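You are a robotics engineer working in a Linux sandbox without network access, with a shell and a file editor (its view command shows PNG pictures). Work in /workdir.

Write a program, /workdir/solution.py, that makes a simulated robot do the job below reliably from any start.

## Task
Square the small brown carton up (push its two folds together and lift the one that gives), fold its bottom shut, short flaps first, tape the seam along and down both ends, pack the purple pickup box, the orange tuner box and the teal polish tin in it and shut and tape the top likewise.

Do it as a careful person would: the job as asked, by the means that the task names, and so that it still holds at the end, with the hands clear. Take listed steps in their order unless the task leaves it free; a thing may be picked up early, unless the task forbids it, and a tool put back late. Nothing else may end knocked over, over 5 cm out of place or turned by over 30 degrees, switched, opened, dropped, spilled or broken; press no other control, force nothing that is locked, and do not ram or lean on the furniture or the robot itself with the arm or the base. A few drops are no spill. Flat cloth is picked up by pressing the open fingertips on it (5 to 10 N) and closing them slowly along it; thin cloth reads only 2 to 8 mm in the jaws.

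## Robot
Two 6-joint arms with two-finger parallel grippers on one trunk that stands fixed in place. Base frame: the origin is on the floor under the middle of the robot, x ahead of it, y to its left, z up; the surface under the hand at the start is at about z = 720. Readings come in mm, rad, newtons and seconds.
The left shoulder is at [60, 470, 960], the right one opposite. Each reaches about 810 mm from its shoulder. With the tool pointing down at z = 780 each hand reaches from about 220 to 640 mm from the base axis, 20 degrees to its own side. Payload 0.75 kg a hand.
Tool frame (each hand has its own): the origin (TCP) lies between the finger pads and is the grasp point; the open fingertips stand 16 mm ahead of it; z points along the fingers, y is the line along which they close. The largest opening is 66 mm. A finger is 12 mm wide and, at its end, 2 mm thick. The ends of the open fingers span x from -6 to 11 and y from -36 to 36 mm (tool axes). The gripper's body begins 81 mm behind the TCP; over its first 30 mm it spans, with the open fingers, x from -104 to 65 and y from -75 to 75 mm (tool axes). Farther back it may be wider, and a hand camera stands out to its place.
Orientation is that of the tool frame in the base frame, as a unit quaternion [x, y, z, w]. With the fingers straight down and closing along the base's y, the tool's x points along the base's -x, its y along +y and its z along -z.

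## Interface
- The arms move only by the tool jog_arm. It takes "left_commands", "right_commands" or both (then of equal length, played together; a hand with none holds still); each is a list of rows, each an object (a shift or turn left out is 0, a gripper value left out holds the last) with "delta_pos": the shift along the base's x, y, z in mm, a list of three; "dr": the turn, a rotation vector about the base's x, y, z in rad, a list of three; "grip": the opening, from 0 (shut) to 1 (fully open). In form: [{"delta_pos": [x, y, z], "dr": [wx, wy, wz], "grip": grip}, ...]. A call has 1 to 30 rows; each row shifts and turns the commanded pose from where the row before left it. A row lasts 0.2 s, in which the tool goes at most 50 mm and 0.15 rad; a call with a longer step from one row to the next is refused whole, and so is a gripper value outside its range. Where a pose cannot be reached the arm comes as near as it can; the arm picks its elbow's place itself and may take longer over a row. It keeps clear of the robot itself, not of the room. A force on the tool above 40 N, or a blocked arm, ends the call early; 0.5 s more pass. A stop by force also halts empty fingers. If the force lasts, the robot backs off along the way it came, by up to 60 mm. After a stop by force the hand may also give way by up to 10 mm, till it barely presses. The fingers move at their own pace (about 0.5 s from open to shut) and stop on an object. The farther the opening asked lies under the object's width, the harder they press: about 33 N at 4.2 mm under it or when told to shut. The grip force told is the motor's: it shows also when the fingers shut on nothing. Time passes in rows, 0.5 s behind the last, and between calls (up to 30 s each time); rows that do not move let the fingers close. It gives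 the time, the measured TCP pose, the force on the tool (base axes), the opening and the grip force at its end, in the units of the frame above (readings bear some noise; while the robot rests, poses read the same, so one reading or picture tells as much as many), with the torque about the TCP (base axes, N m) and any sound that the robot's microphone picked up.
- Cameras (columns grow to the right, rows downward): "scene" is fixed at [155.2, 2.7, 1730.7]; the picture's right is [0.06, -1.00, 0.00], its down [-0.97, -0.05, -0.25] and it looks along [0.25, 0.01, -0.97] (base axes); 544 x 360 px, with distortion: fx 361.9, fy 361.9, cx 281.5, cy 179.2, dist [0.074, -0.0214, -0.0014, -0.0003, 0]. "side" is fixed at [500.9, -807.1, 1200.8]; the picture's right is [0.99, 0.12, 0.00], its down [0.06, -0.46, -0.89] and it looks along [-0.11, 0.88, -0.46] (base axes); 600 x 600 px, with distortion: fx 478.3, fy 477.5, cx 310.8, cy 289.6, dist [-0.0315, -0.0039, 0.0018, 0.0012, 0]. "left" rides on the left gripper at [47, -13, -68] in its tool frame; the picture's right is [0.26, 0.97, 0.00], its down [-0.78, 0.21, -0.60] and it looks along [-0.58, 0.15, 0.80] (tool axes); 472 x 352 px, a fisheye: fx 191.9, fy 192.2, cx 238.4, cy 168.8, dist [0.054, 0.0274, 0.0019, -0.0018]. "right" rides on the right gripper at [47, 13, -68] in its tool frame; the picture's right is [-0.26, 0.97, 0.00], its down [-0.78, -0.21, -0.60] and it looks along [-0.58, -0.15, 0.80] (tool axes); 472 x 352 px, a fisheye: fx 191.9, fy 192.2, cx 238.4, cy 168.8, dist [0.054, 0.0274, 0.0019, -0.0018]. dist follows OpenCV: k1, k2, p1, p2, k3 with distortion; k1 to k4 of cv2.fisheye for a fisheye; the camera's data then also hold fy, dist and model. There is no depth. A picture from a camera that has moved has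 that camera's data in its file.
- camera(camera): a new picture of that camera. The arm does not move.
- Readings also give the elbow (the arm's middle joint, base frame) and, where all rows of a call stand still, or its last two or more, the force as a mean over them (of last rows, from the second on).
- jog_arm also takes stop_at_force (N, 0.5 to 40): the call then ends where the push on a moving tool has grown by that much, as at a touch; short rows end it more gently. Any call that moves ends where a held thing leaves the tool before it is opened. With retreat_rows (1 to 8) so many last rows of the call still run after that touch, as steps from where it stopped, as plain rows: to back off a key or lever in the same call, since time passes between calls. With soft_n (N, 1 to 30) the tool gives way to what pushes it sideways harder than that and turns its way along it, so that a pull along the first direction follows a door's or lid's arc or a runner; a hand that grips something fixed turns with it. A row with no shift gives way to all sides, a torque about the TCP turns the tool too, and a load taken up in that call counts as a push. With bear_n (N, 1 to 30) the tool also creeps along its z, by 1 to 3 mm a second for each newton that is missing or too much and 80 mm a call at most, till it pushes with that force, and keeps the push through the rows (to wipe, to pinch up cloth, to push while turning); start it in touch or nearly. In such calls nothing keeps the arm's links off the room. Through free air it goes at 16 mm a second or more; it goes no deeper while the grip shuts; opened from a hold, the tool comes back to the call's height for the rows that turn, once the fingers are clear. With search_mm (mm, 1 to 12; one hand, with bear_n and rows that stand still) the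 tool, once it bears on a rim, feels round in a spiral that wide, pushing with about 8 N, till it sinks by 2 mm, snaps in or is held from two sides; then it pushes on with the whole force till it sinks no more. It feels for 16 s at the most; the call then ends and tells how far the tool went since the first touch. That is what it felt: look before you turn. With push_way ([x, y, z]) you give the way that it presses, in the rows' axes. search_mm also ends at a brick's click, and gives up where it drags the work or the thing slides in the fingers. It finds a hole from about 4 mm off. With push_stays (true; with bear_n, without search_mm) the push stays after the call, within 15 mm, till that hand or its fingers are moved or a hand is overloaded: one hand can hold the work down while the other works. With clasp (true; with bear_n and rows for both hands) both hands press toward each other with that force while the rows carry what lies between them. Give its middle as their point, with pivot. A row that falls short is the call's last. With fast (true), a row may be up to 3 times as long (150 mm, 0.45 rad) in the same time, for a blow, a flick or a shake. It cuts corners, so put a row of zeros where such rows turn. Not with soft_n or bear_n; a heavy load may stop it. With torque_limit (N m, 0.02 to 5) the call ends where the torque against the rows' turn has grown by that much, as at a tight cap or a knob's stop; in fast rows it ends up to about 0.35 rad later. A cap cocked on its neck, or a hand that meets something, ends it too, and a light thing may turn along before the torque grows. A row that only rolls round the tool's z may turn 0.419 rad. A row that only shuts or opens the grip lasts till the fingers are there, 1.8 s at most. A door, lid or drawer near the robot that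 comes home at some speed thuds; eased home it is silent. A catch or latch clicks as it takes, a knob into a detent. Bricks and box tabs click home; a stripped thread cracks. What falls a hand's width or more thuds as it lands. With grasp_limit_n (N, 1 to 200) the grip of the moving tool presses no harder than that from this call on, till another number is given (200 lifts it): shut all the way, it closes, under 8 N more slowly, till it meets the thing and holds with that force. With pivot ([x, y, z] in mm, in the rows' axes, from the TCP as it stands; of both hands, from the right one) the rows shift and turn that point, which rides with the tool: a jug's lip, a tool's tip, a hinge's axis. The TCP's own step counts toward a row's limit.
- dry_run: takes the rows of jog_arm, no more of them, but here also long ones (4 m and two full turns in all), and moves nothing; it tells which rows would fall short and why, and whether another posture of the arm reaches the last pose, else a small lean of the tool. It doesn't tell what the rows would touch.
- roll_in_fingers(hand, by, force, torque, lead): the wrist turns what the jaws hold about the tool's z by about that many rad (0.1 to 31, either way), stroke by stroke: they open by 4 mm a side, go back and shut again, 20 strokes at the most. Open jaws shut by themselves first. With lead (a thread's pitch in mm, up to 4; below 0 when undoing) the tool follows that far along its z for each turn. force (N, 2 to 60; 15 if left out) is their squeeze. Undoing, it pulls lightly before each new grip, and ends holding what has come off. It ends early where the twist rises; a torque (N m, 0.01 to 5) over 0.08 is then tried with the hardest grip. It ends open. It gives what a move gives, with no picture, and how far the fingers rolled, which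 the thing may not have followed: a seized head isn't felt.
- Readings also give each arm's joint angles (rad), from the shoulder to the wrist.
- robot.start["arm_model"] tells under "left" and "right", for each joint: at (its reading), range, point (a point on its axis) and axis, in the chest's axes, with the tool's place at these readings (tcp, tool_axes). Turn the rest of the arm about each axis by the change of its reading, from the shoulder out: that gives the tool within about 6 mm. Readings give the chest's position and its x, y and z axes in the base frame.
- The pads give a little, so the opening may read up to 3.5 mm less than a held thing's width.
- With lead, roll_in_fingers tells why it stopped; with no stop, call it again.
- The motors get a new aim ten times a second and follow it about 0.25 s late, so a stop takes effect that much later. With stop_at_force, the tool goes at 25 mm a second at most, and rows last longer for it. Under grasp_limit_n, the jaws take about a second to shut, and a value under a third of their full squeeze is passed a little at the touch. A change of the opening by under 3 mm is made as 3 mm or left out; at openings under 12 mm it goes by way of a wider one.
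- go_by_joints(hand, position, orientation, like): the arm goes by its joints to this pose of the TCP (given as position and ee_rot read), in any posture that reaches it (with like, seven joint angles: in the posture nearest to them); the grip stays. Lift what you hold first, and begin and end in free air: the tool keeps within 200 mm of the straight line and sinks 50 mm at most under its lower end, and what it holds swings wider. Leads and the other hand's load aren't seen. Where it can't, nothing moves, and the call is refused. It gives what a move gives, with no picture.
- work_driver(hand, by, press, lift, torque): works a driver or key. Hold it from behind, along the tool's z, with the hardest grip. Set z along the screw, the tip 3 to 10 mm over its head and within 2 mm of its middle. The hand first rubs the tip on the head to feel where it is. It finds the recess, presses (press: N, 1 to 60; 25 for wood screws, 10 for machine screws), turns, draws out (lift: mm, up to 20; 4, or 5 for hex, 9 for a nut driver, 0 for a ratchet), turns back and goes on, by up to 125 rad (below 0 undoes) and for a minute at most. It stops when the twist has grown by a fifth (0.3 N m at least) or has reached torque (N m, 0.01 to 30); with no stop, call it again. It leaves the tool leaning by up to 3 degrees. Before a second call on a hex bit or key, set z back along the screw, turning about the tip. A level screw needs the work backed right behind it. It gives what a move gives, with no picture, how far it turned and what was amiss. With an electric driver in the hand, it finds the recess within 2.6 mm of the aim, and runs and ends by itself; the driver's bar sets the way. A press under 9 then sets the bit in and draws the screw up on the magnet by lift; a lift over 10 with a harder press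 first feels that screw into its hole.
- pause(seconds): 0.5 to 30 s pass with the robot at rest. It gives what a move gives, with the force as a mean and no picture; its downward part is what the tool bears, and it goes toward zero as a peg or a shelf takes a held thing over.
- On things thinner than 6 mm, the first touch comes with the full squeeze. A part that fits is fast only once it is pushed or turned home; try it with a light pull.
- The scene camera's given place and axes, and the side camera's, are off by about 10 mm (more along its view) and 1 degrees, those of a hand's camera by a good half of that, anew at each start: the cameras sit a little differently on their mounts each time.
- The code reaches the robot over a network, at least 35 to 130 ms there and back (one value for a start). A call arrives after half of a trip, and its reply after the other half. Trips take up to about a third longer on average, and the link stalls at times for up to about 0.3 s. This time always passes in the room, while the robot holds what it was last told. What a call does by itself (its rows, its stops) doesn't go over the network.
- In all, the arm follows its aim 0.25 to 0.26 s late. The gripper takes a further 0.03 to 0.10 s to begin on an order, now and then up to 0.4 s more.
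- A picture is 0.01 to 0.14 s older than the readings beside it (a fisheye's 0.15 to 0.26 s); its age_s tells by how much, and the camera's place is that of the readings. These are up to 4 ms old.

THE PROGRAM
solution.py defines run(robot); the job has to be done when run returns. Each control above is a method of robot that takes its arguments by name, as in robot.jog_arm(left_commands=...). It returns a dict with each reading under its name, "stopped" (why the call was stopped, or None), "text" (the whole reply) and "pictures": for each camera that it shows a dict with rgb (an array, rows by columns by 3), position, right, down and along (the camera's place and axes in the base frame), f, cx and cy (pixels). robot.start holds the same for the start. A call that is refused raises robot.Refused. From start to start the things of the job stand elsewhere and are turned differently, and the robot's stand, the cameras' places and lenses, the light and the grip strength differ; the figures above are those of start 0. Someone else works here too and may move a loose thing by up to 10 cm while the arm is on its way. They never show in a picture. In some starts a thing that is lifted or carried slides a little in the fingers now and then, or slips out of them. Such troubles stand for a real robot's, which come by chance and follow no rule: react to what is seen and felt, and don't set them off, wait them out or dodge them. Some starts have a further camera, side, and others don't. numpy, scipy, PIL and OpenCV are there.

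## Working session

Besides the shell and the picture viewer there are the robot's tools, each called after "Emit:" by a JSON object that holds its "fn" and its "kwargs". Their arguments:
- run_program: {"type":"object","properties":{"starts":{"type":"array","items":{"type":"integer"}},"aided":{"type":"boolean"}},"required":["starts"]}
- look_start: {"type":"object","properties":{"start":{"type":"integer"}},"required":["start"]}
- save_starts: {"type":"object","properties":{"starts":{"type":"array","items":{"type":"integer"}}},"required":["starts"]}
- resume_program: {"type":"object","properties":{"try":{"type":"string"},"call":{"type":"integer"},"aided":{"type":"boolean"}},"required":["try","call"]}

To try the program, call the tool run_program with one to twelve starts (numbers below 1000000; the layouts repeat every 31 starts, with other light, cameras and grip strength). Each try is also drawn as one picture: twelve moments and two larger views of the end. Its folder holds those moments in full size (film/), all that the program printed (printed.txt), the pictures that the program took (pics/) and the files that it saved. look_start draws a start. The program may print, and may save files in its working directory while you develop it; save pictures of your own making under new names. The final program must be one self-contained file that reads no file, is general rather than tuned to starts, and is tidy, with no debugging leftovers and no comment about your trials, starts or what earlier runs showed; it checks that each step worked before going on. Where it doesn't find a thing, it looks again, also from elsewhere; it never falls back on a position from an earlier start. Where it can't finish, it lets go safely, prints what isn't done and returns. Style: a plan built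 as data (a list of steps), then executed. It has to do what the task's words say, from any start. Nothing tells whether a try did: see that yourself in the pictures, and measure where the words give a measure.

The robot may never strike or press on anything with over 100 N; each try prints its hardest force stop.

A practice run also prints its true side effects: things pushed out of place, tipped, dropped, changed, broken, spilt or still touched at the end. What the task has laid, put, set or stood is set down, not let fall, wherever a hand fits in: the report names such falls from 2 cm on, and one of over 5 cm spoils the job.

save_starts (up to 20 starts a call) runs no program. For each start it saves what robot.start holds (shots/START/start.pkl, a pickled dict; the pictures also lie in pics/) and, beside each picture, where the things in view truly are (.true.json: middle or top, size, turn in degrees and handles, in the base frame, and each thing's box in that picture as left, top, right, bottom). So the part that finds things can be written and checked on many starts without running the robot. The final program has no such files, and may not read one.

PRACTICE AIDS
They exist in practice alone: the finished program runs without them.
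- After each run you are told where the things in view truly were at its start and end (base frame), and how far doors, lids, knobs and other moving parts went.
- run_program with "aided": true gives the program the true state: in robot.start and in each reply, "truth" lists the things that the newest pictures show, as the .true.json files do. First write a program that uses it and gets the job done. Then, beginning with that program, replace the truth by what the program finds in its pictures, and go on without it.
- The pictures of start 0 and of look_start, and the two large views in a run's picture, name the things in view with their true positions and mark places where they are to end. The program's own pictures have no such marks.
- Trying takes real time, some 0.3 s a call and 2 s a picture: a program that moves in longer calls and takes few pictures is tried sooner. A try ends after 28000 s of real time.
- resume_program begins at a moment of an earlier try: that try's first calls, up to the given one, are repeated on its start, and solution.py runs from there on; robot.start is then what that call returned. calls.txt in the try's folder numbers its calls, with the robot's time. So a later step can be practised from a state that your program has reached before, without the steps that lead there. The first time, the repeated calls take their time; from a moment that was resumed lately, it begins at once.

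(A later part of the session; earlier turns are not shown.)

```bash
cd /workdir; cat src/g_square.py
```

```text
# ---------------------------------------------------------------------------------------------------------------------
# Squaring the carton up and standing it on end
# ---------------------------------------------------------------------------------------------------------------------
WORK = (385, -135, -57)
PUSH, DIP = 18, 48
SHEARS = (80, 92, 68, 55, 30, 2)
OPENING = [(8, PUSH), (14, PUSH), (20, 15), (30, 10), (38, 7), *((angle, 5) for angle in range(45, 121, 5)), (125, 6), (131, 7)]


def squeezing(fold, way, angle, widest, push):
    """Both hands at the folds of the lying carton, which stands open by the angle and has been open by the widest."""
    share, rise = np.interp(widest, (40, 100), (0, 1)), 0.75 * max(0, angle - 90)
    hinge = at_height(fold, TABLE) + way * (LONG + 45 * share)
    hang = Z * np.interp(angle, (45, 70), (0, 10))
    near = hinge + hang / 2 - LONG * (way * cosd(rise) - Z * sind(rise))
    far = hinge + hang + Z * 2 + SHORT * (way * cosd(angle - rise) + Z * sind(angle - rise))
    force = unit(far - near) * push
    backstop = aim(azimuth(way), np.interp(widest, (40, 75, 125), (18, 40, 44)))
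    lifter = aim(azimuth(-way), np.interp(angle, (45, 90, 125), (24, 56, 66)))
    return (Pose.touching(near - way * 12 + Z * min(4, 20 * share), backstop, TIP_LOW, 40,
                          force * 0.75 - Z * 14 * (widest <= 40 and push > 0)),
            Pose.touching(far, lifter, TIP_HIGH, 40, -force))


def opening_paths(job, carton):
    way = carton.axes[:, 0]
    fold = carton.at(-1, -1) - way * 9
    first = squeezing(fold, way, carton.shear, carton.shear, 0)
    stages = [squeezing(fold, way, angle, angle, push) for angle, push in ((2, PUSH), (40, 7), (75, 5), (100, 5), (131, 7))]
    return job.both([(first[0] + Z * 60, first[1] + (way * 18 + Z * 60)), *stages, squeezing(fold, way, 60, 131, 0)])


def raising(job, carton):
    """The right hand's way to a pinch on the lying carton's short bottom flap, and on with it till it stands."""
    out, goal = carton.axes[:, 2], standing_carton(*job.work, BOTTOM).moved([0, 0, 180])
    x, z = out * sind(DIP) - carton.slant * cosd(DIP), -out * cosd(DIP) - carton.slant * sind(DIP)
    pinch = Pose(carton.hinge(RIGHT, BOTTOM)[0] + out * (FLAP - 22) - carton.slant * 12, np.column_stack([x, np.cross(z, x), z]), 40)
    whole = turn_between(carton.axes, goal.axes)
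    stages = [replace(carton, middle=carton.middle + Z * 60)] + [
        replace(carton, middle=at_height(carton.middle + (goal.middle - carton.middle) * share, TABLE + 185),
                axes=rotation(whole * share) @ carton.axes) for share in np.linspace(0, 1, 7)[1:]]
    return [pinch + (Z * 40 - z * 66), pinch.back(60), pinch] + [carton.holding(pinch, stage) for stage in [*stages, goal]]


def opening_effort(job, carton):
    tube = carton.moved([*carton.axes[:2, 0] * 36, 0]).sheared(82)
    return (job.effort(opening_paths(job, carton), 'carton') + job.effort({job.right: raising(job, tube)}, 'carton') / 2
            + lack(room_for(carton, job.obstacles('carton')), 25) + lack(room_for(tube, [PLATE, *job.obstacles('carton')]), 25))


def dragging(job, carton, goal):
    """The cost and the poses of pressing on the flat carton and sliding it to the goal. A turn takes both hands."""
    def paths(bearing):
        off_axis = bearing - whole / 2 - carton.yaw
        reach = 1 / max(abs(cosd(off_axis)) / 155, abs(sind(off_axis)) / 102)
        spokes = {job.left: (0, reach, 12), job.right: (180, 100, 10)} if abs(whole) > 1 else {job.right: (94, 0, 0)}
        poses = {hand: [] for hand in spokes}
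        for share, (hand, (offset, radius, tilt)) in product(np.linspace(0, 1, 5), spokes.items()):
            spoke = bearing + offset + whole * (share - 0.5)
            point = at_height(carton.middle + (goal.middle - carton.middle) * share + heading(spoke) * radius, TABLE + 9)
            poses[hand].append(Pose.touching(point, aim(spoke + 180, tilt), TIP_LOW, JAWS, -Z * (8 if radius else 13)))
        poses = {hand: [replace(path[0] + Z * 50, force=(0, 0, 0)), *path] for hand, path in poses.items()}
        return job.effort(poses, 'carton') + abs(bearing - 116) / 200, poses

    whole = wrap(goal.yaw - carton.yaw)
    return min(map(paths, (116, 102, 88)), key=lambda option: option[0])


def drag(job, goal):
    _, paths = dragging(job, job.carton, goal)
    for hand, path in paths.items():
        job.reach(hand, path, 'carton')
    job.check('carton')
    job.settle({hand: path[0] + -Z * 36 for hand, path in paths.items()})
    for hand, path in paths.items():
        job.feel(hand, path[1])
    job.settle({hand: path[1:] for hand, path in paths.items()}, within=4, speed=45, spin=14)
    sh(job, 'slid to %s %d' % (goal.middle.round(), goal.yaw), *paths)
    job.release(*paths)
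    job.shift({hand: Z * 50 for hand in paths})
    job.see('carton', goal)


def with_gun_aside(job, best_place):
    """The least cost of a piece of work and its place, after sliding the gun aside if it is in the way."""
    roomier, aside, best = copy(job), job.gun_home.moved([0, -95, 0]), best_place(job)
    roomier.things = {**job.things, 'gun': aside}
    if best[0] > 1 and best_place(roomier)[0] < best[0] - 0.6:
        slide_gun(job, aside)
        return best_place(job)
    return best


def lay_out(job):
    """Slide the flat carton to where both hands have room to square it up."""
    def placed(place, yaw):
        return job.carton.placed(vec(*place[:2], 0), yaw)

    def turning_effort(place):
        room = min(room_for(placed(place, yaw + needed * share), job.obstacles('carton')) for share in np.linspace(0, 1, 7))
        return dragging(job, placed(place, yaw), placed(place, yaw + stroke))[0] + lack(room, 20) + norm(place - here) / 400

    def best_place(job):
        return minimise(lambda values: opening_effort(job, placed(values, values[2])),
                        range(385, 480, 30), range(-240, -90, 35), range(-100, -50, 15))

    if not job.carton.flat:
        return
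    least, best = with_gun_aside(job, best_place)
    log('  best', best, round(least, 2), 'now', round(opening_effort(job, job.carton), 2))
    for slack in np.linspace(0.15, 1, 14):
        here, yaw, needed = job.carton.middle[:2], job.carton.yaw, wrap(best[2] - job.carton.yaw)
        stroke = np.clip(needed, -45, 45)
        if not job.carton.flat or opening_effort(job, job.carton) < least + slack:
            return
        cost, place = descend(lambda place: opening_effort(job, placed(place, yaw)), best[:2], (16, 16))
        if cost < least + slack - 0.05 or abs(needed) < 3:
            if norm(here - place) < 8:
                return
            drag(job, placed(place, yaw))
        elif needed == stroke and dragging(job, job.carton, placed(best, best[2]))[0] < 0.6:
            drag(job, placed(best, best[2]))
        else:
            cost, hub = minimise(turning_effort, range(300, 440, 40), range(-220, -80, 40))
            drag(job, placed(hub, yaw + stroke * (norm(here - hub) < 16 or turning_effort(here) < cost + 0.3)))
    raise Trouble('the flat carton does not slide as it should')


def square_up(job):
    """Push the two folds together, lift the right one and bend the walls so far over that they stay open."""
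    left, right = job.hands
    job.work = site(job, *WORK)
    if job.carton.shear > 62:
        return
    lay_out(job)
    for hand, path in opening_paths(job, job.carton).items():
        job.reach(hand, path, 'carton')
    carton = job.check('carton', left, right)
    way, start = carton.axes[:, 0], 2 if carton.flat else carton.shear
    fold = carton.at(-1, -1) - way * 9
    backstop, lifter = squeezing(fold, way, start, min(start, 40), 0)
    job.settle({left: backstop + Z * 11, right: lifter + (way * 18 + Z * 9)})
    job.feel(left, backstop)
    if carton.flat:
        job.feel(right, lifter + (way * 18 - Z * 1.6))
        job.move({right: lifter + way * 18}, speed=15)
        sh(job, 'down %s %s' % (left.bias, right.bias), left, right)
        for push in (0.1, 4, 11, PUSH, PUSH):
            job.move(job.both([squeezing(fold, way, 2, 2, push)]), speed=20)
            off = right.at.p - right.goal.p
            sh(job, 'ramp', left, right)
            if left.at.p[2] > left.goal.p[2] + 5 or norm(left.at.p - left.goal.p) > 20:
                raise Trouble('the left fingers have slipped over the fold')
            right.learn(way * (off @ way))
            right.sag = right.sag - Z * np.clip(off[2] / 2, -2, 2)
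    stages = [(start, 0)] * (not carton.flat) + [stage for stage in OPENING if stage[0] >= start]
    for part in (stages[:2], stages[2:5], stages[5:]):
        job.move(job.both([squeezing(fold, way, angle, angle, push) for angle, push in part]), speed=40)
        rs(job, 'th%d' % part[-1][0])
        if right.miss @ way < -24:
            raise Trouble('the right fingers have slipped over the fold')
    job.wait(9)
    job.move(job.both([squeezing(fold, way, angle, 131, max(0, angle - 70) / 18) for angle in range(125, 59, -5)]), speed=50)
    job.shift({left: Z * 6 - way * 10, right: way * 50})
    job.shift({left: Z * 150 - way * 30, right: Z * 60})
    job.things['carton'] = tube = carton.moved([*way[:2] * 36, 0]).sheared(80)
    if job.see('carton', *map(tube.sheared, SHEARS)).shear <= 62:
        raise Trouble('the carton has not opened')


def make_room(job):
    """Push the lying carton along by its upper flap's edge, till the hand fits between it and the robot."""
    def room(by):
        q = hand.track(raising(job, job.carton.moved([*-out[:2] * by, 0]))[:3], False)[0]
        return hand.clearance(q, [], 40).min()

    hand = job.right
    for _ in range(3):
        out = job.carton.axes[:, 2]
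        if room(0) > 9:
            return
        by = next((by for by in range(10, 130, 5) if room(by) > 18), 130)
        edge = Pose.touching(job.carton.hinge(BACK, BOTTOM)[0] + out * FLAP - Z * 14, aim(azimuth(-out), 12), TIP_HIGH, JAWS)
        above, ready, end = edge + (out * 22 + Z * 50), edge + out * 22, edge + -out * by
        job.reach(hand, [above, ready, end], 'carton')
        job.check('carton')
        job.settle({hand: ready}, speed=70)
        job.settle({hand: end}, speed=30)
        sh(job, 'nudged %d' % by, hand)
        job.move({hand: [end + out * 20, end + (out * 20 + Z * 50)]}, speed=70)
        job.see('carton', job.carton.moved([*-out[:2] * by, 0]))
    raise Trouble('the carton lies too near the robot')


def stand_up(job):
    """Pinch a bottom flap and stand the carton on its top flaps."""
    hand = job.right
    if not job.carton.lying:
        return
    make_room(job)
    job.reach(hand, raising(job, job.carton), 'carton')
    _, before, pinch, *carry, end = raising(job, job.check('carton', hand))
    job.settle({hand: [before, pinch]}, speed=70)
    job.grasp(hand, 'flap', 0.3, 8)
    sh(job, 'pinched', hand)
    job.move({hand: carry[0]}, speed=70)
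    job.settle({hand: [*carry[1:], end + Z * 12]}, speed=110, spin=28)
    sh(job, 'low', hand)
    job.move({hand: end}, speed=20)
    job.let_go(hand, 36)
    sh(job, 'down', hand)
    job.shift({hand: -end.R[:, 2] * 80}, speed=80)
    job.things['carton'] = stood = standing_carton(*job.work, BOTTOM)
    job.see('carton', *(stood.sheared(shear) for shear in (76, 64, 88)))


def cornering(carton, hand, tilt, back=0, push=0):
    """Open fingers astride an upright edge: the far left one for the left hand, the near right one for the right hand."""
    along = carton.axes[:, 0] * hand.side
    across = np.cross(along, Z)
    corner = carton.middle - along * (LONG / 2 + CARD) - across * (SHORT / 2 + CARD) + Z * (34 if carton.upper_end == TOP else -12)
    return Pose.touching(corner + unit(along + across) * (20 - back), aim(azimuth(along + across), tilt), TIP_HIGH, 40,
                         unit(along * LONG + across * SHORT) * push)


def site(job, x, y, yaw):
    """A place for the standing carton, shifted sideways as far as the things beside it call for."""
    def cost(shift):
        return lack(room_for(standing_carton(x, y + shift, yaw, TOP), job.obstacles('carton', *goods())), 36) + abs(shift) / 120

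    return x, y + min(range(-30, 61, 5), key=cost), yaw


def bring(job, *place):
    """Slide the standing carton to a place between both hands, unless it is near enough."""
    def path(carton, hand, tilt):
        stroke = np.clip(yaw - carton.yaw, -30, 30)
        stages = [carton.moved(np.r_[(x, y) - carton.middle[:2], stroke] * share) for share in (0, 0.5, 1)]
        return [cornering(carton, hand, tilt, 56) + Z * 60, cornering(carton, hand, tilt, 48), cornering(carton, hand, tilt, 3),
                *(cornering(stage, hand, tilt, 0, 4) for stage in stages), cornering(stages[-1], hand, tilt, 45)]

    x, y, yaw = site(job, *place)
    for slack in (1, 1, 1.3, 1.6, 2, 2.3):
        if norm(job.carton.middle[:2] - (x, y)) < 14 * slack and abs(yaw - job.carton.yaw) < 4 * slack:
            return
        tilts, start = {}, job.carton
        for hand in job.hands:
            tilts[hand] = min((52, 60, 44, 36), key=lambda tilt: round(job.effort({hand: path(start, hand, tilt)}, 'carton'), 1)
                              + max(0, 52 - tilt) / 16 * (start.upper_end == TOP))
            job.reach(hand, path(start, hand, tilts[hand]), 'carton')
        carton = job.check('carton')
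        _, ready, near, *stages, back = zip(*(path(carton, hand, tilts[hand]) for hand in job.hands))
        job.settle(job.both([ready]))
        job.move(job.both([near]), speed=40)
        sh(job, 'near', *job.hands)
        job.move(job.both(stages), speed=35, spin=10)
        sh(job, 'shoved', *job.hands)
        job.release(*job.hands)
        job.move(job.both([back, [pose + Z * 60 for pose in back]]), speed=80)
        job.see('carton', carton.placed(vec(x, y, 0), carton.yaw + np.clip(yaw - carton.yaw, -30, 30)))
    raise Trouble('the carton does not slide into place')
```

```bash
cd /workdir; wc -l runs/093_start110/log.txt; awk '$1>=250' runs/093_start110/log.txt | cut -c1-210 | head -70
```

```text
86 runs/093_start110/log.txt
253  look carton m0.71 n214 err [-1 1 0] th-1 [-2 -1 1 29] C[386 -134 841] d-55 th90 B[-1 25 0 0]
255  look carton m0.70 n215 err [-1 1 0] th-1 [-2 -1 1 29] C[386 -134 841] d-55 th90 B[-1 25 0 0]
257  look carton m0.71 n215 err [-1 1 0] th-1 [-2 -1 2 30] C[386 -134 841] d-55 th90 B[-1 25 0 0]
259  stances (0, 54) (0, 54)
264  look carton m0.56 n492 err [-1 -1 0] th-1 [0 -1 1 0] C[386 -133 841] d-55 th90 B[-1 25 0 26]
267  l e[-1 -2 -1] f[-2 4 1] o0 r e[1 0 -1] f[7 0 0] o0 C[385 -131 841] d-55 th89 B[-1 29 0 31]
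268  l e[-2 0 -1] f[-4 4 5] o0 r e[3 -3 1] f[4 -1 4] o0 C[384 -132 841] d-55 th89 B[-1 68 0 72]
269  l e[-1 2 -4] f[0 -1 5] o0 r e[-3 0 -2] f[0 1 5] o0 C[384 -132 841] d-55 th89 B[-1 107 0 112]
276  look carton m0.68 n211 err [0 0 0] th-1 [-2 0 1 69] C[384 -132 841] d-55 th89 B[-1 64 0 0]
278  look carton m0.68 n212 err [0 1 0] th-1 [-2 -1 2 29] C[384 -132 841] d-55 th89 B[-1 64 0 0]
280  stances (0, 54) (0, 54)
285  look carton m0.58 n482 err [0 1 0] th-1 [0 0 1 -37] C[384 -132 841] d-55 th89 B[-1 64 0 65]
289  l e[29 8 11] f[2 6 0] o0 r e[-8 6 -3] f[-9 -4 2] o0 C[399 -127 842] d-45 th82 B[-12 64 -19 65]
295  look carton m0.72 n209 err [-1 1 0] th0 [-3 -1 -3 23] C[392 -127 841] d-45 th86 B[-2 64 0 0]
297  stances (0, 54) (-8, 54)
302  look carton m0.57 n523 err [0 0 0] th0 [-1 -2 2 -40] C[392 -127 841] d-45 th86 B[-2 64 -6 65]
306  l e[3 0 1] f[-1 3 0] o0 r e[0 1 -1] f[6 1 -1] o0 C[392 -127 841] d-45 th86 B[-2 64 -6 65]
307  l e[1 1 -3] f[-2 4 3] o0 r e[1 -3 -2] f[0 -1 2] o0 C[393 -128 841] d-45 th87 B[-2 74 -6 72]
308  l e[-2 1 -4] f[1 -3 4] o0 r e[-1 -3 -3] f[1 1 4] o0 C[393 -129 841] d-45 th87 B[-2 108 -6 116]
315  look carton m0.70 n206 err [-1 1 0] th0 [-3 -1 -1 68] C[394 -129 841] d-45 th87 B[-2 65 0 0]
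317  look carton m0.70 n206 err [-1 1 0] th0 [-3 0 -1 71] C[394 -129 841] d-45 th87 B[-2 65 0 0]
317 == 4 fold the long bottom flaps t638
320 fold the long bottom flaps: the right hand has no room for its next move
320 TROUBLE [('fold_long_flaps', 1901), ('take_stance', 1836), ('reach', 1348)] 
325  l e[-1 0 -13] f[0 3 -1] r e[-3 1 -3] f[2 0 0] C[393 -129 841] d-45 th87 B[-2 65 -6 70]
332  look carton m0.70 n200 err [-1 1 0] th0 [-3 0 -2 65] C[394 -129 841] d-45 th87 B[-2 65 0 0]
335 fold the long bottom flaps: the right hand has no room for its next move
335 TROUBLE [('fold_long_flaps', 1901), ('take_stance', 1836), ('reach', 1348)] 
340  l e[0 1 -11] f[-1 3 0] r e[-2 1 -4] f[1 1 0] C[393 -129 841] d-45 th87 B[-2 65 -6 70]
347  look carton m0.70 n200 err [-1 0 0] th0 [-2 0 -2 70] C[394 -129 841] d-45 th87 B[-2 65 0 0]
350 fold the long bottom flaps: the right hand has no room for its next move
350 TROUBLE [('fold_long_flaps', 1901), ('take_stance', 1836), ('reach', 1348)] 
355  l e[-1 1 -12] f[-1 3 0] r e[-3 1 -3] f[0 -1 0] C[393 -129 841] d-45 th87 B[-2 65 -6 70]
362  look carton m0.72 n200 err [-1 1 0] th0 [-3 -1 -2 66] C[394 -129 841] d-45 th87 B[-2 65 0 0]
365 fold the long bottom flaps: the right hand has no room for its next move
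365 TROUBLE [('fold_long_flaps', 1901), ('take_stance', 1836), ('reach', 1348)] 
370  l e[-1 0 -13] f[-1 1 1] r e[-3 1 -4] f[1 0 0] C[393 -129 841] d-45 th87 B[-2 65 -6 70]
375 FAILED Trouble('gave up') [] 
380  l e[-1 0 0] f[1 0 0] r e[-4 1 -3] f[2 0 0] C[394 -129 841] d-45 th87 B[-2 65 0 0]
```

View /workdir/runs/093_start110/film/11_705s.png

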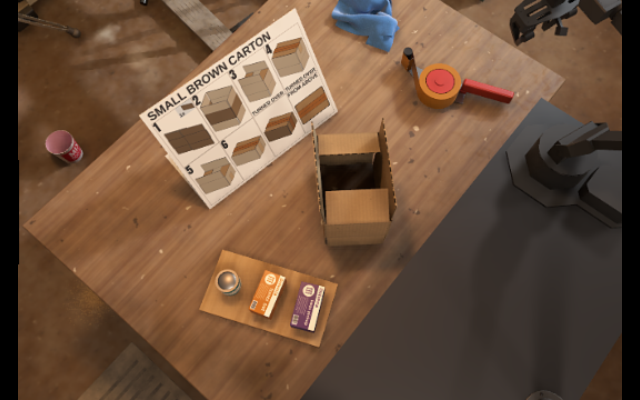

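```bash
cd /workdir; cat tools/env5.py; cat src/e_sight.py
```

```text
exec(open('/workdir/tools/env4.py').read())
def log(*a): print(*a)
def sh(*a): pass
rg = ri = rs = rf = sh
def mark(d, k):
    d, = _g.glob('/workdir/runs/' + d); m = pickle.load(open(d + '/marks.pkl', 'rb')); return next(loads(v[1]) for v in m.values() if v[0] == k)
def why(h, P, job, *but):
    st = in_step({h: P}, 200, 50)[h]; q, room = max((h.track(st, f) for f in (0, 1)), key=lambda r: r[1]); cl = h.clearance(q, job.obstacles('carton', *but), max(p.gap or 0 for p in P))
    k = int(np.argmax([norm(p.force) for p in st]))
    return 'room%.2f cl%d@%d/%d str%d jump%.2f q5[%d %d]' % (room, cl.min(), cl.argmin(), len(cl), norm(h.pose(q[k] + h.give(q[k], st[k])).p - h.pose(q[k]).p), np.abs(np.diff(q, axis=0)).max(), *np.degrees([q[:, 4].min(), q[:, 4].max()]))
Job.noted = lambda *a: None


# ---------------------------------------------------------------------------------------------------------------------
# Looking: pictures, finding things in them, and the calibration of cameras and joints
# ---------------------------------------------------------------------------------------------------------------------
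def mounted(view, zero_error, mount_error):
    """Where a hand's camera truly was, given the errors of the joints' zeros and of its mount."""
    told, true = view.hand.pose(view.told), view.hand.pose(view.told + zero_error)
    camera = view.given.moved(np.r_[told.R @ mount_error[:3], told.R @ mount_error[3:]])
    return camera.moved(np.r_[true.p - told.p, turn_between(told.R, true.R)], told.p)


def view_of(picture, name, hands, error):
    view = View(picture)
    view.name, view.hand = name, next((hand for hand in hands if hand.name == name), None)
    if view.hand:
        view.told = view.hand.joints - view.hand.zero_error
        view.camera = mounted(view, view.hand.zero_error, view.hand.mount_error)
    else:
        view.camera = view.given.moved(error)
    for hand in hands:
        elbow, wrist, tcp, forearm, _, tool = hand.links(hand.joints)
        parts = gripper_parts(hand.gap, hand.side)
        for part in parts[:3] if hand is view.hand else parts:
            view.leave_out(tcp + part @ tool.T, 7 if hand is view.hand else 2)
        if hand is not view.hand:
            cube = CORNERS @ forearm.T * 36
            for a, b in ((hand.shoulder, elbow), (elbow, wrist), (wrist, tcp - tool[:, 2] * 150)):
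                view.leave_out(np.concatenate([a + cube, b + cube]), 2)
    return view


def refine(things, views, spread=(12, 12, 4), blurs=(4, 3, 2, 1.5, 1, 0.8, 0.7), start=None, others=()):
    """The things moved onto their edges in the views, and how well they match there. Others may hide them."""
    count = len(spread) * len(things)
    screens = [box.corners()[BOX_FACES] for other in others for box in other.boxes()]

    def moved(values):
        return [thing.moved(by) for thing, by in zip(things, values[:count].reshape(len(things), -1))]

    def model(values):
        shown, result = moved(values), []
        for view, by in zip(views, values[count:].reshape(-1, 6)):
            outline = outline_of(shown, view.camera.place)
            result.append((view, view.camera.moved(by), Outline(outline.edges, np.concatenate([outline.faces, *screens]))))
        return result

    wobbles = [vec(2, 2, 2, 0.4, 0.4, 0.4) * bool(view.hand and len(views) > 1) for view in views]
    spreads = np.concatenate([np.tile(spread, len(things)), *wobbles])
    result = fit(model, np.zeros(len(spreads)), spreads, blurs, None if start is None else np.r_[start, np.zeros(6 * len(views))])
    return moved(result.values), result


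def best_fit(guesses, views, others=()):
    fits = (refine([rival], views, rival.spread, others=others) for guess in guesses for rival in guess.rivals(views))
    return max(fits, key=lambda found: found[1].score)


def sweep(thing, views, radius, yaws, count=4):
    """The few places near a thing's own that lay its outline best on edges in views from afar, with their scores."""
    dx, dy = np.meshgrid(*[np.arange(-radius, radius + 1, 3.0)] * 2)
    scores = np.zeros((len(yaws), *dx.shape))
    for view in views:
        slopes = [cv2.Sobel(view.marks, -1, *order, scale=0.2) for order in ((1, 0), (0, 1))]
        layers = []
        for angle in np.arange(0, 180, 22.5):
            size = norm(slopes[0] * cosd(angle) + slopes[1] * sind(angle)).astype(np.float32)
            size = size ** 2 / (size ** 2 + 0.07 ** 2)
            layers.append((cv2.GaussianBlur(size, (0, 0), 0.8) - cv2.GaussianBlur(size, (0, 0), 5)) * view.usable)
        for score, yaw in zip(scores, yaws):
            outline = thing.moved([0, 0, yaw]).outline(view.camera.place)
            which, share, pixels, normals = outline.pieces(view, view.camera, 9, everywhere=True)
            points = outline.points(which, share)
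            steps = [(view.camera.pixel(points + way * 40) - view.camera.pixel(points - way * 40)) / 80 for way in (X, Y)]
            for pixel, normal, a, b in zip(pixels, normals, *steps):
                layer = layers[round(azimuth(normal) / 22.5) % 8]
                score += sample(layer, pixel + dx[..., None] * a + dy[..., None] * b)
    found = []
    for _ in range(count):
        k, row, column = np.unravel_index(scores.argmax(), scores.shape)
        found.append((scores[k, row, column], thing.moved([dx[row, column], dy[row, column], yaws[k]])))
        scores[max(k - 2, 0):k + 3, max(row - 3, 0):row + 4, max(column - 3, 0):column + 4] = -np.inf
    return found


def tint_meter(views):
    """A function that counts the pixels of a gun's strongly coloured parts: those that show such a colour, and all."""
    def cover(gun):
        sums, bodies = np.zeros(2), [(body, 255) for body in gun.bodies()]
        for view, tint in zip(views, tints):
            mask, behind = np.zeros(tint.shape[:2], np.uint8), (view.camera.place - gun.middle) @ gun.axes[:, 2] < 0
            for body, value in bodies + [(gun.middle + Gun.SIDE_PLATE @ gun.axes.T, 0)] * int(behind):
                hull = cv2.convexHull(np.round(view.camera.pixel(body).clip(-5e3, 5e3) * 16).astype(np.int32))
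                cv2.fillConvexPoly(mask, hull, value, cv2.LINE_AA, 4)
            sums += mask.ravel().astype(np.float32) @ tint.reshape(-1, 2) / 255
        return sums

    tints = []
    for view in views:
        strength = view.redness + view.yellowness
        vivid = above(strength, np.percentile(strength[view.usable > 0], 80) + 0.25, 0.3)
        tints.append(np.dstack([vivid * view.usable, view.usable]).astype(np.float32))
    return cover


def tinted(gun, views):
    """The shift and turn at which the held gun's silhouette covers the strong colours in the views, and how much of it does."""
    def cover(by):
        return meter(gun.moved([*by[:3], 0, *by[3:]]))

    meter = tint_meter(views)
    _, by = minimise(lambda by: 8 * norm(by / vec(8, 4, 4, 8, 2)) ** 2 + cover(by) @ (-2, 1),
                     (0, 12), (0, 8), (0, 8), (0, 5, -5, 10, -10, 15), (0, 3))
    vivid, area = cover(by)
    return by, vivid / (area + 200)


def spot_fallen(views, around, radius):
    """The gun in whichever way it rests, found by its red handle and fitted by its strong colours, or None."""
    def fitted(gun):
        cost, by = descend(lambda by: meter(gun.moved(by)) @ (-2, 1), (0, 0, 0), (12, 12, 6))
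        return cost, gun.moved(by)

    meter, guesses = tint_meter(views), []
    for view in views:
        peaks = locate(view, [('red', slab(0, 0, 105, 22))], TABLE + 38, around, radius, range(0, 180, 10), 4.0)
        score, yaw, place = max(peaks, key=lambda peak: peak[0])
        for (axes, height), about in product(Gun.RESTING, (0, 180) if score > 0.25 else ()):
            gun = Gun(Z * (TABLE + height), turn(Z, yaw + about) @ axes)
            guesses.append(gun.moved([*(place - gun.point(*Gun.HANDLE - 8 * X))[:2], 0]))
    fits = [fitted(gun) for gun in sorted(guesses, key=lambda gun: meter(gun) @ (-2, 1))[:14]]
    log('  fallen', *['%d:%s' % (c, np.r_[g.middle[:2], g.yaw, g.axes[2, 1:] * 10].round()) for c, g in sorted(fits, key=lambda f: f[0])[:5:2]])
    _, gun = min(fits, key=lambda found: found[0], default=(0, None))
    return gun if gun and gun.red_handle(views) > 5 else None


def on_handle(gun, view):
    """The gun moved till its handle lies on the red band that the holding hand sees, and how clear the band's sides are.

    The band's width at either end tells how far that end is from the camera."""
    def redness(along, across):
        points = gun.middle + (face + along[:, None, None] * X + across[:, None] * Y) @ gun.axes.T
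        return cv2.GaussianBlur(sample(red, view.camera.pixel(points)), (0, 0), 2).clip(0)

    def side(best):
        lean, column = np.unravel_index(best, sums.shape)
        return across[column] + leans[lean] * vec(-0.05, 0.05)

    red, face, eye = view.rgb.astype(np.float32) @ np.float32((1, -2, 1)), vec(*Gun.FACE), (view.camera.place - gun.middle) @ gun.axes
    along, across, leans = np.arange(-8, -90, -1.0), np.arange(-25, 25, 0.1), np.arange(-160, 161, 2)
    band = redness(along, across)
    slope = np.gradient(band / (band.max(1, keepdims=True) + 20), axis=1)
    columns = np.arange(len(across))[:, None] + leans[:, None, None] * np.linspace(-0.5, 0.5, len(along))
    sums = sample(slope, np.stack(np.broadcast_arrays(columns, np.arange(len(along))), -1)).sum(2)
    left, right = side(sums.argmax()), side(sums.argmin())
    middle, scale, ahead = (left + right) / 2, Gun.BREADTH / np.maximum(right - left, 5), np.arange(-23, 37, 0.25)
    end = ahead[np.gradient(redness(ahead, middle[0] + np.arange(-4, 5)).mean(1)).argmin()]
    head, tail, tip = (eye + (face + (x, middle[k], 0) - eye) * scale[k] for x, k in ((along[0], 0), (along[-1], 1), (end, 0)))
    way = unit(head - tail)
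    turned = gun.moved([0, 0, 0, *np.degrees(np.cross(X, way))])
    shift = gun.point(*head + way * ((tip - head) @ way)) - turned.point(*face)
    return replace(turned, middle=turned.middle + shift), min(sums.max(), -sums.min())


def slot_depth(carton, view):
    """How much darker the flat carton is where the slots between its upper flaps should be."""
    along, out = np.meshgrid(np.arange(-14, 15, 2.0), np.r_[-112:-58:4, 60:114:4])
    points = carton.at(-1, 1) + along[..., None] * carton.axes[:, 0] + out[..., None] * carton.axes[:, 2]
    pixels = view.camera.pixel(points)
    tones = sample(view.tone, pixels)[(sample(view.usable, pixels) > 0.99).all(1)]
    return np.median(tones) - tones.mean(0).min() if len(tones) else 0.0


def spot(thing, view, around, radius):
    """Find a thing that lies on the table by its colours and then its edges: a list with the best find, if there is one."""
    top = TABLE + 8 if isinstance(thing, Carton) else thing.middle[2] + thing.size[2] / 2 * (not isinstance(thing, Tin))
    plain = len(thing.paint()) == 1
    yaws = [0] if isinstance(thing, Tin) else range(0, 180 if plain else 360, 4 if plain else 6)
    peaks = locate(view, thing.paint(), top, around, radius, yaws, 4.0 if plain and len(yaws) > 1 else 2.5)
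    peaks, fits = sorted(peaks, key=lambda peak: -peak[0]), []
    needed = 0.97 if isinstance(thing, Block) and thing.colour != 'any' else 0
    for k, (score, yaw, place) in enumerate(peaks):
        if score < max(0.25, 0.8 * peaks[0][0]) or len(fits) > 3 or any(abs(wrap(yaw - peak[1])) < 20 for peak in peaks[:k]):
            continue
        guess = thing.placed(place, yaw)
        if isinstance(thing, Carton):
            guess = max(guess, guess.moved([0, 0, 180]), key=lambda carton: slot_depth(carton, view))
        (found,), result = best_fit([guess], [view])
        if result.match > max(0.3, needed - score) and (not isinstance(thing, Gun) or found.red_handle([view]) > 3):
            fits.append((score + result.match / 3, found))
    return [found for _, found in sorted(fits, key=lambda found: found[0])[-1:]]


def find_leaflet(view):
    """A leaning wall that stands for the leaflet, set on the edge of its white face that is nearest to the robot."""
    white = cv2.morphologyEx((view.colours['white'] * view.usable > 0.7).astype(np.uint8), cv2.MORPH_CLOSE, np.ones((5, 5)))
    _, labels, stats, _ = cv2.connectedComponentsWithStats(white)
    points = view.camera.on_level(np.argwhere(labels > 0)[:, ::-1], TABLE)
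    inside = (points[:, 0] > 480) & (points[:, 0] < 1100) & (np.abs(points[:, 1]) < 650)
    parts = labels[labels > 0]
    if inside.sum() < 300:
        return []
    hull = cv2.convexHull(points[inside & (parts == np.bincount(parts[inside]).argmax()), :2].astype(np.float32))[:, 0]
    hull = cv2.approxPolyDP(hull, 8, True)[:, 0]
    a, b = max(zip(hull, np.roll(hull, -1, 0)), key=lambda side: side[0][1] - side[1][1])
    axes = turn(Z, azimuth(a - b) - 90) @ turn(Y, 20)
    return [Box(at_height((a + b) / 2, TABLE) + axes @ vec(50, 0, 140), axes, vec(100, max(norm(a - b), 420) + 30, 300))]


def align(view, things):
    """How the view's camera has to be moved to see the things where they are taken to be, or None."""
    outline = outline_of(things, view.camera.place)

    def model(by):
        return [(view, view.given.moved(by), outline)]

    spread, step = ([16] * 3 + [4] * 3, 3) if view.hand else ([14] * 3 + [1.5] * 3, 1)
    tries = np.concatenate([np.zeros((1, 3)), CORNERS, np.eye(3) * 2, np.eye(3) * -2]) * step
    rough = max((fit(model, np.zeros(6), spread, (7, 6, 5, 4, 3, 2, 1.5), np.r_[0, 0, 0, angles]) for angles in tries),
                key=lambda result: result.score)
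    fine = fit(model, np.zeros(6), spread, (2, 1.5, 1, 1), rough.values)
    return fine.values if fine.match > 0.42 and fine.count > 50 else None


def bundle(things, starts, hands, blurs, loose=(30, 30, 3)):
    """Fit the things, the cameras and the joints' zeros together, from how each view is taken to lie off.

    Sets the hands' errors and the views' cameras; a view that fits ill with the rest is left out."""
    wobble, first = [1.5, 1.5, 1.5, 0.3, 0.3, 0.3], 24 + 3 * len(things)

    def parts(values):
        arms = {hand: (np.radians(part[:6]), part[6:]) for hand, part in zip(hands, values[:24].reshape(2, 12))}
        moved = [thing.moved(by) for thing, by in zip(things, values[24:first].reshape(-1, 3))]
        return moved, arms, dict(zip(starts, values[first:].reshape(-1, 6)))

    def model(values):
        moved, arms, offs = parts(values)
        outline = outline_of(moved, None)
        return [(view, (mounted(view, *arms[view.hand]) if view.hand else view.given).moved(by), outline)
                for view, by in offs.items()]

    while True:
        spread = np.concatenate([[1.5, 1.5, 1.5, 4, 1.5, 3, 4, 4, 7, 0.6, 0.6, 0.6] * 2, list(loose) * len(things),
                                 *(wobble if view.hand else [10, 10, 10, 1, 1, 1] for view in starts)])
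        start = np.concatenate([*(np.r_[np.degrees(hand.zero_error), hand.mount_error] for hand in hands),
                                np.zeros(3 * len(things)), *starts.values()])
        moved, arms, offs = parts(fit(model, np.zeros(len(spread)), spread, blurs, start).values)
        odd = {view: norm(by / wobble) for view, by in offs.items() if view.hand}
        if max(odd.values(), default=0) < 4.5:
            break
        del starts[max(odd, key=odd.get)]
    for hand in hands:
        hand.zero_error, hand.mount_error = arms[hand]
    return moved, offs


def calibrate(things, views, hands, loose=(30, 30, 3)):
    """Make all views agree, first on the first thing alone. Gives the things and how each view of use lay off."""
    starts = {view: align(view, things[:1]) for view in views}
    (lead,), offs = bundle(things[:1], {v: by for v, by in starts.items() if by is not None}, hands, (1, 1.5, 1.5, 1, 1), loose)
    before = views[0].camera
    for view in views:
        view.camera = mounted(view, view.hand.zero_error, view.hand.mount_error) if view.hand else view.given
        view.camera = view.camera.moved(offs.get(view, np.zeros(6)))
    others = [thing.placed(views[0].camera.on_level(before.pixel(thing.middle), thing.middle[2]), thing.yaw) for thing in things[1:]]
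    if loose[0]:
        others, _ = refine(others, views, blurs=(6, 5, 4, 3, 2, 1.5))
    else:
        others = things[1:]
    starts = {view: offs.get(view, np.zeros(6)) for view in views if view.hand or view in offs}
    return bundle([lead, *others], starts, hands, (3, 2, 1.5, 1, 1, 0.8), loose)
```

```bash
cd /workdir; cat src/d_things.py
```

```text
# ---------------------------------------------------------------------------------------------------------------------
# The things of the job
# ---------------------------------------------------------------------------------------------------------------------
LONG, SHORT, FLAP, CARD, TAPE = 210.0, 140.0, 70.0, 3.5, 48.0
LONG_HINGE, SHORT_HINGE = 50.5, 47.0
TOP, BOTTOM = 0, 1
FRONT, RIGHT, BACK, LEFT = range(4)


@dataclass
class Thing:
    middle: np.ndarray
    axes: np.ndarray
    spread, weight = (10, 10, 3), 1.0

    @property
    def yaw(self):
        return azimuth(self.axes[:, 0])

    def moved(self, by):
        """Shifted by the first two values and turned about the upright by the third."""
        return replace(self, middle=self.middle + at_height(by, 0), axes=turn(Z, by[2]) @ self.axes)

    def placed(self, place, yaw):
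        return self.moved([*(place - self.middle)[:2], yaw - self.yaw])

    def laid(self, level=TABLE):
        """The thing as it would lie flat beneath its place."""
        return replace(self, middle=at_height(self.middle, level + self.size[2] / 2), axes=turn(Z, self.yaw))

    def rivals(self, views):
        """Poses from which to fit the thing, where edges near its own may mislead."""
        return [self]

    def point(self, *local):
        return self.middle + self.axes @ vec(*local)

    def within(self, pose):
        """The thing in the axes of a tool at the pose."""
        return replace(self, middle=pose.R.T @ (self.middle - pose.p), axes=pose.R.T @ self.axes)

    def carried(self, pose):
        return replace(self, middle=pose.point(self.middle), axes=pose.R @ self.axes)

    def holding(self, grip, moved):
        """The hand's pose that brings the thing, held at the grip, to where the moved one is."""
        turned = moved.axes @ self.axes.T
        return Pose(moved.middle + turned @ (grip.p - self.middle), turned @ grip.R)


@dataclass
class Block(Thing):
    """A box of goods, whose top has a pale strip and a round logo, or the board that the goods lie on."""
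    size: np.ndarray
    colour: str

    def boxes(self):
        return [Box(self.middle, self.axes, self.size)]

    def paint(self):
        length, width, _ = self.size
        if self.colour == 'any':
            return [('any', slab(0, 0, length, width))]
        strip, logo = slab(0, width * 3 / 8, length, width / 4), disc(-length / 3, -width / 10, width / 4)
        return [(self.colour, lambda u, v: np.maximum(slab(0, 0, length, width)(u, v), -np.minimum(strip(u, v), logo(u, v)))),
                ('pale', lambda u, v: np.minimum(strip(u, v), logo(u, v)))]

    def outline(self, eye):
        outline = Outline.of_box(self.boxes()[0])
        if self.colour != 'any':
            strip = [self.point(*self.size * (end, 0.25, 0.5)) for end in (-0.5, 0.5)]
            outline.edges = np.concatenate([outline.edges, [strip]])
        return outline


@dataclass
class Tin(Block):
    def rivals(self, views):
        return [self.moved([x, y, 0]) for x, y in product((0, -12, 12), repeat=2)]

    def paint(self):
        return [('grey', disc(0, 0, self.size[0] / 2))]

    def outline(self, eye):
        outline = Outline.of_drum(self.middle, self.axes, self.size[0] / 2, self.size[2], eye)
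        lid = [self.point(21 * cosd(angle), 21 * sind(angle), self.size[2] / 2) for angle in range(0, 361, 24)]
        outline.edges = np.concatenate([outline.edges, list(zip(lid, lid[1:]))])
        return outline


@dataclass
class Gun(Thing):
    """The tape gun. Its first axis runs from the handle to the roller, its third along the roller."""
    size, weight = vec(307, 125, 58), 4.5
    ROLL, HANDLE, ROLLER, GRIP = vec(38.4, 8.4, 0), vec(-84, -18, 0), vec(142.5, -51, 0), vec(-46, -18, -4)
    FACE, BREADTH = (-22, -18, 13), 21.2
    SIDE_PLATE = np.array([(-38, -30, -27), (-38, 25, -27), (66, 25, -27), (150, -42, -27), (142, -55, -27)])
    RESTING = [(np.eye(3), 29), (turn(X, 180), 28), (turn(Y, -22) @ turn(X, -90), 49), (turn(Y, -7) @ turn(X, 90), 45)]

    def moved(self, by):
        """Six values shift it and turn it about the grip, in its own axes."""
        if len(by) == 3:
            return super().moved(by)
        axes = self.axes @ rotation(by[3:])
        return Gun(self.point(*self.GRIP + by[:3]) - axes @ self.GRIP, axes)

    def swivelled(self, angle):
        turned = self.moved([0, 0, angle])
        return turned.moved([*(self.point(*self.ROLL) - turned.point(*self.ROLL))[:2], 0])

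    def red_handle(self, views):
        """How many of a dozen points on the handle show red in the views, less those that show another colour."""
        points = np.array([self.point(*self.HANDLE + (along, 0, 10)) for along in range(-55, 56, 10)])
        pixels = [view.camera.pixel(points) for view in views]
        return sum((sample(view.colours['red'], at) * 2 - 1) @ sample(view.usable, at) for view, at in zip(views, pixels))

    def rivals(self, views):
        best = max(sorted(range(-180, 180, 2), key=abs), key=lambda angle: self.swivelled(angle).red_handle(views))
        return [self.swivelled(best + angle) for angle in (0, 4, -4)]

    def boxes(self):
        return [Box(self.point(*middle), self.axes, vec(*size)) for middle, size in (
            (self.HANDLE, (140, 24, 36)), (self.ROLL, (110, 110, 58)), ((125, -40, 0), (60, 46, 58)))]

    def bodies(self):
        """The corners of the convex parts that are strongly coloured: handle, roll, and the roller with the tape to it."""
        rims = np.array([heading(angle) + Z * side for angle, side in product(range(0, 360, 20), (-1, 1))])
        parts = (self.HANDLE + CORNERS * (63, 9, 15), self.ROLL + rims * (53, 53, 22.5),
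                 np.concatenate([self.ROLLER + rims * (11, 11, 22.5), self.ROLL + rims[:2] * (0, 0, 22.5)]))
        return [self.middle + part @ self.axes.T for part in parts]

    def paint(self):
        return [('red', disc(*self.ROLL[:2], 36)), ('red', slab(*self.HANDLE[:2], 130, 26))]

    def outline(self, eye):
        hub = Outline.of_drum(self.point(*self.ROLL + 23.5 * Z), self.axes, 36.6, 0, eye)
        return (Outline.of_drum(self.point(*self.ROLL), self.axes, 54, 47, eye) + Outline(hub.edges[:16], hub.faces[:0])
                + Outline.of_drum(self.point(*self.ROLLER), self.axes, 12, 49, eye)
                + Outline.of_rounded(Box(self.point(*self.HANDLE), self.axes, vec(127, 19, 30)), eye))


@dataclass
class Carton(Thing):
    """Its axes run along the front wall, from front to back and to the bottom end. Shear is the angle at its folds.

    Bends holds how far the flaps are folded in: by end (top, bottom) and by wall (front, right, back, left)."""
    shear: float
    bends: np.ndarray
    tape: bool = False

    @property
    def slant(self):
        return self.axes @ vec(cosd(self.shear), sind(self.shear), 0)

    @property
    def upper_end(self):
        return BOTTOM if self.axes[2, 2] > 0 else TOP

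    @property
    def lying(self):
        return self.axes[2, 1] > 0.7

    @property
    def flat(self):
        return self.shear < 10

    @property
    def spread(self):
        return Thing.spread + (() if self.flat else (6,) if self.lying else (5, 8, 8, 8, 8))

    def moved(self, by):
        """Five further values change the shear and the bends of the upper flaps. A lying front wall stays put."""
        carton = super().moved(by)
        if len(by) > 3:
            fold, carton.shear, carton.bends = carton.at(-1, -1), self.shear + by[3], self.bends.copy()
            carton.bends[self.upper_end, :len(by) - 4] += by[4:]
            if self.lying:
                carton.middle = carton.middle + fold - carton.at(-1, -1)
        return carton

    def at(self, along, across, height=0):
        """A point by its shares of the half length and half width, and by mm toward the bottom end."""
        return self.middle + self.axes[:, 0] * along * LONG / 2 + self.slant * across * SHORT / 2 + self.axes[:, 2] * height

    def faces(self):
        """The four walls, then the flaps of the top and the bottom; the first side of a flap is its hinge."""
        corners, down = [self.at(*c) for c in ((-1, -1), (1, -1), (1, 1), (-1, 1))], self.axes[:, 2]
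        walls, flaps = [], {-1: [], 1: []}
        for k in range(4):
            along = unit(corners[(k + 1) % 4] - corners[k])
            out = np.cross(along, down)
            a, b = corners[k] + (out - along) * CARD / 2, corners[(k + 1) % 4] + (out + along) * CARD / 2
            half = down * (SHORT_HINGE if k % 2 else LONG_HINGE)
            walls.append([a - half, b - half, b + half, a + half])
            for end, bend in zip((-1, 1), self.bends[:, k]):
                leaf = FLAP * (down * end * cosd(bend) - out * sind(bend))
                c, d = a + along * 4 + half * end, b - along * 4 + half * end
                flaps[end].append([c, d, d + leaf, c + leaf])
        return np.array(walls + flaps[-1] + flaps[1])

    def hinge(self, wall, end=None):
        """The middle of a flap's hinge, at the upper end unless another is named, and the way out through its wall."""
        faces = self.faces()
        a, b, _, c = faces[wall]
        return faces[4 + 4 * (self.upper_end if end is None else end) + wall, :2].mean(0), unit(np.cross(b - a, c - a))

    def sheared(self, shear):
        return self.moved([0, 0, 0, shear - self.shear])

    def bent(self, *bends):
        return replace(self.moved([0, 0, 0, 0, *(bends - self.bends[self.upper_end])]), tape=False)

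    def sealed(self):
        return replace(self.bent(90, 90, 90, 90), tape=True)

    def rivals(self, views):
        """Folded long flaps may be taped down or may have sprung up, which looks much alike from above."""
        folded = not self.lying and self.bends[self.upper_end, [FRONT, BACK]].max() > 42
        return [self, self.sealed(), self.bent(52, 87, 52, 87)] if folded else [self]

    def hull(self):
        corners = (self.faces().reshape(-1, 3) - self.middle) @ self.axes
        return Box(self.point(*(corners.max(0) + corners.min(0)) / 2), self.axes, np.ptp(corners, axis=0) + CARD)

    def boxes(self):
        return [Box(f.mean(0), np.column_stack([unit(f[1] - f[0]), unit(f[3] - f[0]), unit(np.cross(f[1] - f[0], f[3] - f[0]))]),
                    vec(norm(f[1] - f[0]), norm(f[3] - f[0]), 2 * CARD)) for f in self.faces()]

    def paint(self):
        return [('card', slab(0, 0, LONG + SHORT, 2 * (LONG_HINGE + FLAP)))]

    def outline(self, eye):
        faces = self.faces()
        edges = np.stack([faces, np.roll(faces, -1, 1)], 2)
        creased, loose = self.bends.ravel() > 15, np.repeat(self.bends[:, [FRONT, BACK]].min(1) < 82, 4)
        tape = [[self.at(end, side * TAPE / SHORT) + Z * (LONG_HINGE + CARD / 2) for end in (-1, 1)] for side in (-1, 1)]
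        return Outline(np.concatenate([edges[:4, 1], edges[4:, 1:][loose].reshape(-1, 2, 3), edges[4:, 0][creased],
                                       np.array(tape)[:2 * self.tape]]), faces)


def flat_carton():
    return Carton(vec(0, 0, TABLE + 6), np.column_stack([X, Z, -Y]), 2.0, np.zeros((2, 4)))


def standing_carton(x, y, yaw, upper_end):
    up = 1 if upper_end == BOTTOM else -1
    bends = np.zeros((2, 4)) if upper_end == BOTTOM else np.array([[0.0] * 4, [90.0] * 4])
    return Carton(vec(x, y, TABLE + LONG_HINGE + (FLAP if upper_end == BOTTOM else CARD / 2)),
                  np.column_stack([heading(yaw), heading(yaw + 90) * up, Z * up]), 90.0, bends)


def order_board():
    return Block(vec(0, 0, TABLE + 4.5), np.eye(3), vec(150, 290, 9), 'any')


def goods():
    def on_board(kind, size, colour):
        return kind(vec(0, 0, TABLE + 9 + size[2] / 2), np.eye(3), vec(*size), colour)

    return {'purple box': on_board(Block, (100, 55, 40), 'purple'), 'orange box': on_board(Block, (95, 50, 45), 'orange'),
            'tin': on_board(Tin, (52, 52, 50), 'grey')}


def outline_of(things, eye):
    outlines = [thing.outline(eye) for thing in things]
    return sum(outlines[1:], outlines[0])
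```

```bash
cd /workdir; cat tools/env4.py; cat tools/raw.py; python3 tools/raw.py 093_start110 277 278 2>&1 | tail -3
```

```text
exec(open('/workdir/tools/env2.py').read())
_z = open('/workdir/src/z_dev.py').read()
exec(_z[_z.index('def true_carton'):_z.index('def true_things')]); exec(_z[_z.index('def gun_true'):_z.index('def true_gun')])
def job_of(d):
    m = pickle.load(open(d + '/marks.pkl', 'rb')); return loads(m[max(m)][1])
def shots(d, *ns):
    job = job_of(d); V = []
    for n in ns:
        f, = _g.glob('%s/s%04d_*.pkl' % (d, n)); v, t = shot(f, None, job.errors); V.append(v); job.left, job.right = job.hands = loads(pickle.load(open(f, 'rb'))[2])
    return job, V, t
def crop(im, px, half, scale):
    x, y = (np.asarray(px) * scale).astype(int); im = cv2.copyMakeBorder(im, half, half, half, half, cv2.BORDER_CONSTANT); x = np.clip(x, 0, im.shape[1] - 2 * half); y = np.clip(y, 0, im.shape[0] - 2 * half); return im[y:y + 2 * half, x:x + 2 * half]
"""raw.py RUN n... : the saved pictures side by side"""
import sys, glob, pickle, numpy as np, cv2
ims = []
for n in sys.argv[2:]:
    f, = glob.glob('/workdir/runs/%s/s%04d_*.pkl' % (sys.argv[1], int(n))); p, t, _ = pickle.load(open(f, 'rb')); im = p['rgb']; ims.append(cv2.resize(im, (im.shape[1] * 400 // im.shape[0], 400)))
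    for k, v in t.items():
        if 'gun' in k: print(n, k, v['centre'], v['yaw'], v['tilt'], v.get('foot_top_z'), 'seen at', v['n'])
cv2.imwrite('/workdir/view/m.png', np.hstack(ims)[..., ::-1])
277 red tape gun [375.0, -549.0, 749.0] 20.0 0 [720.0, 778.0] seen at 277
278 red tape gun [375.0, -549.0, 749.0] 20.0 0 [720.0, 778.0] seen at 278
```

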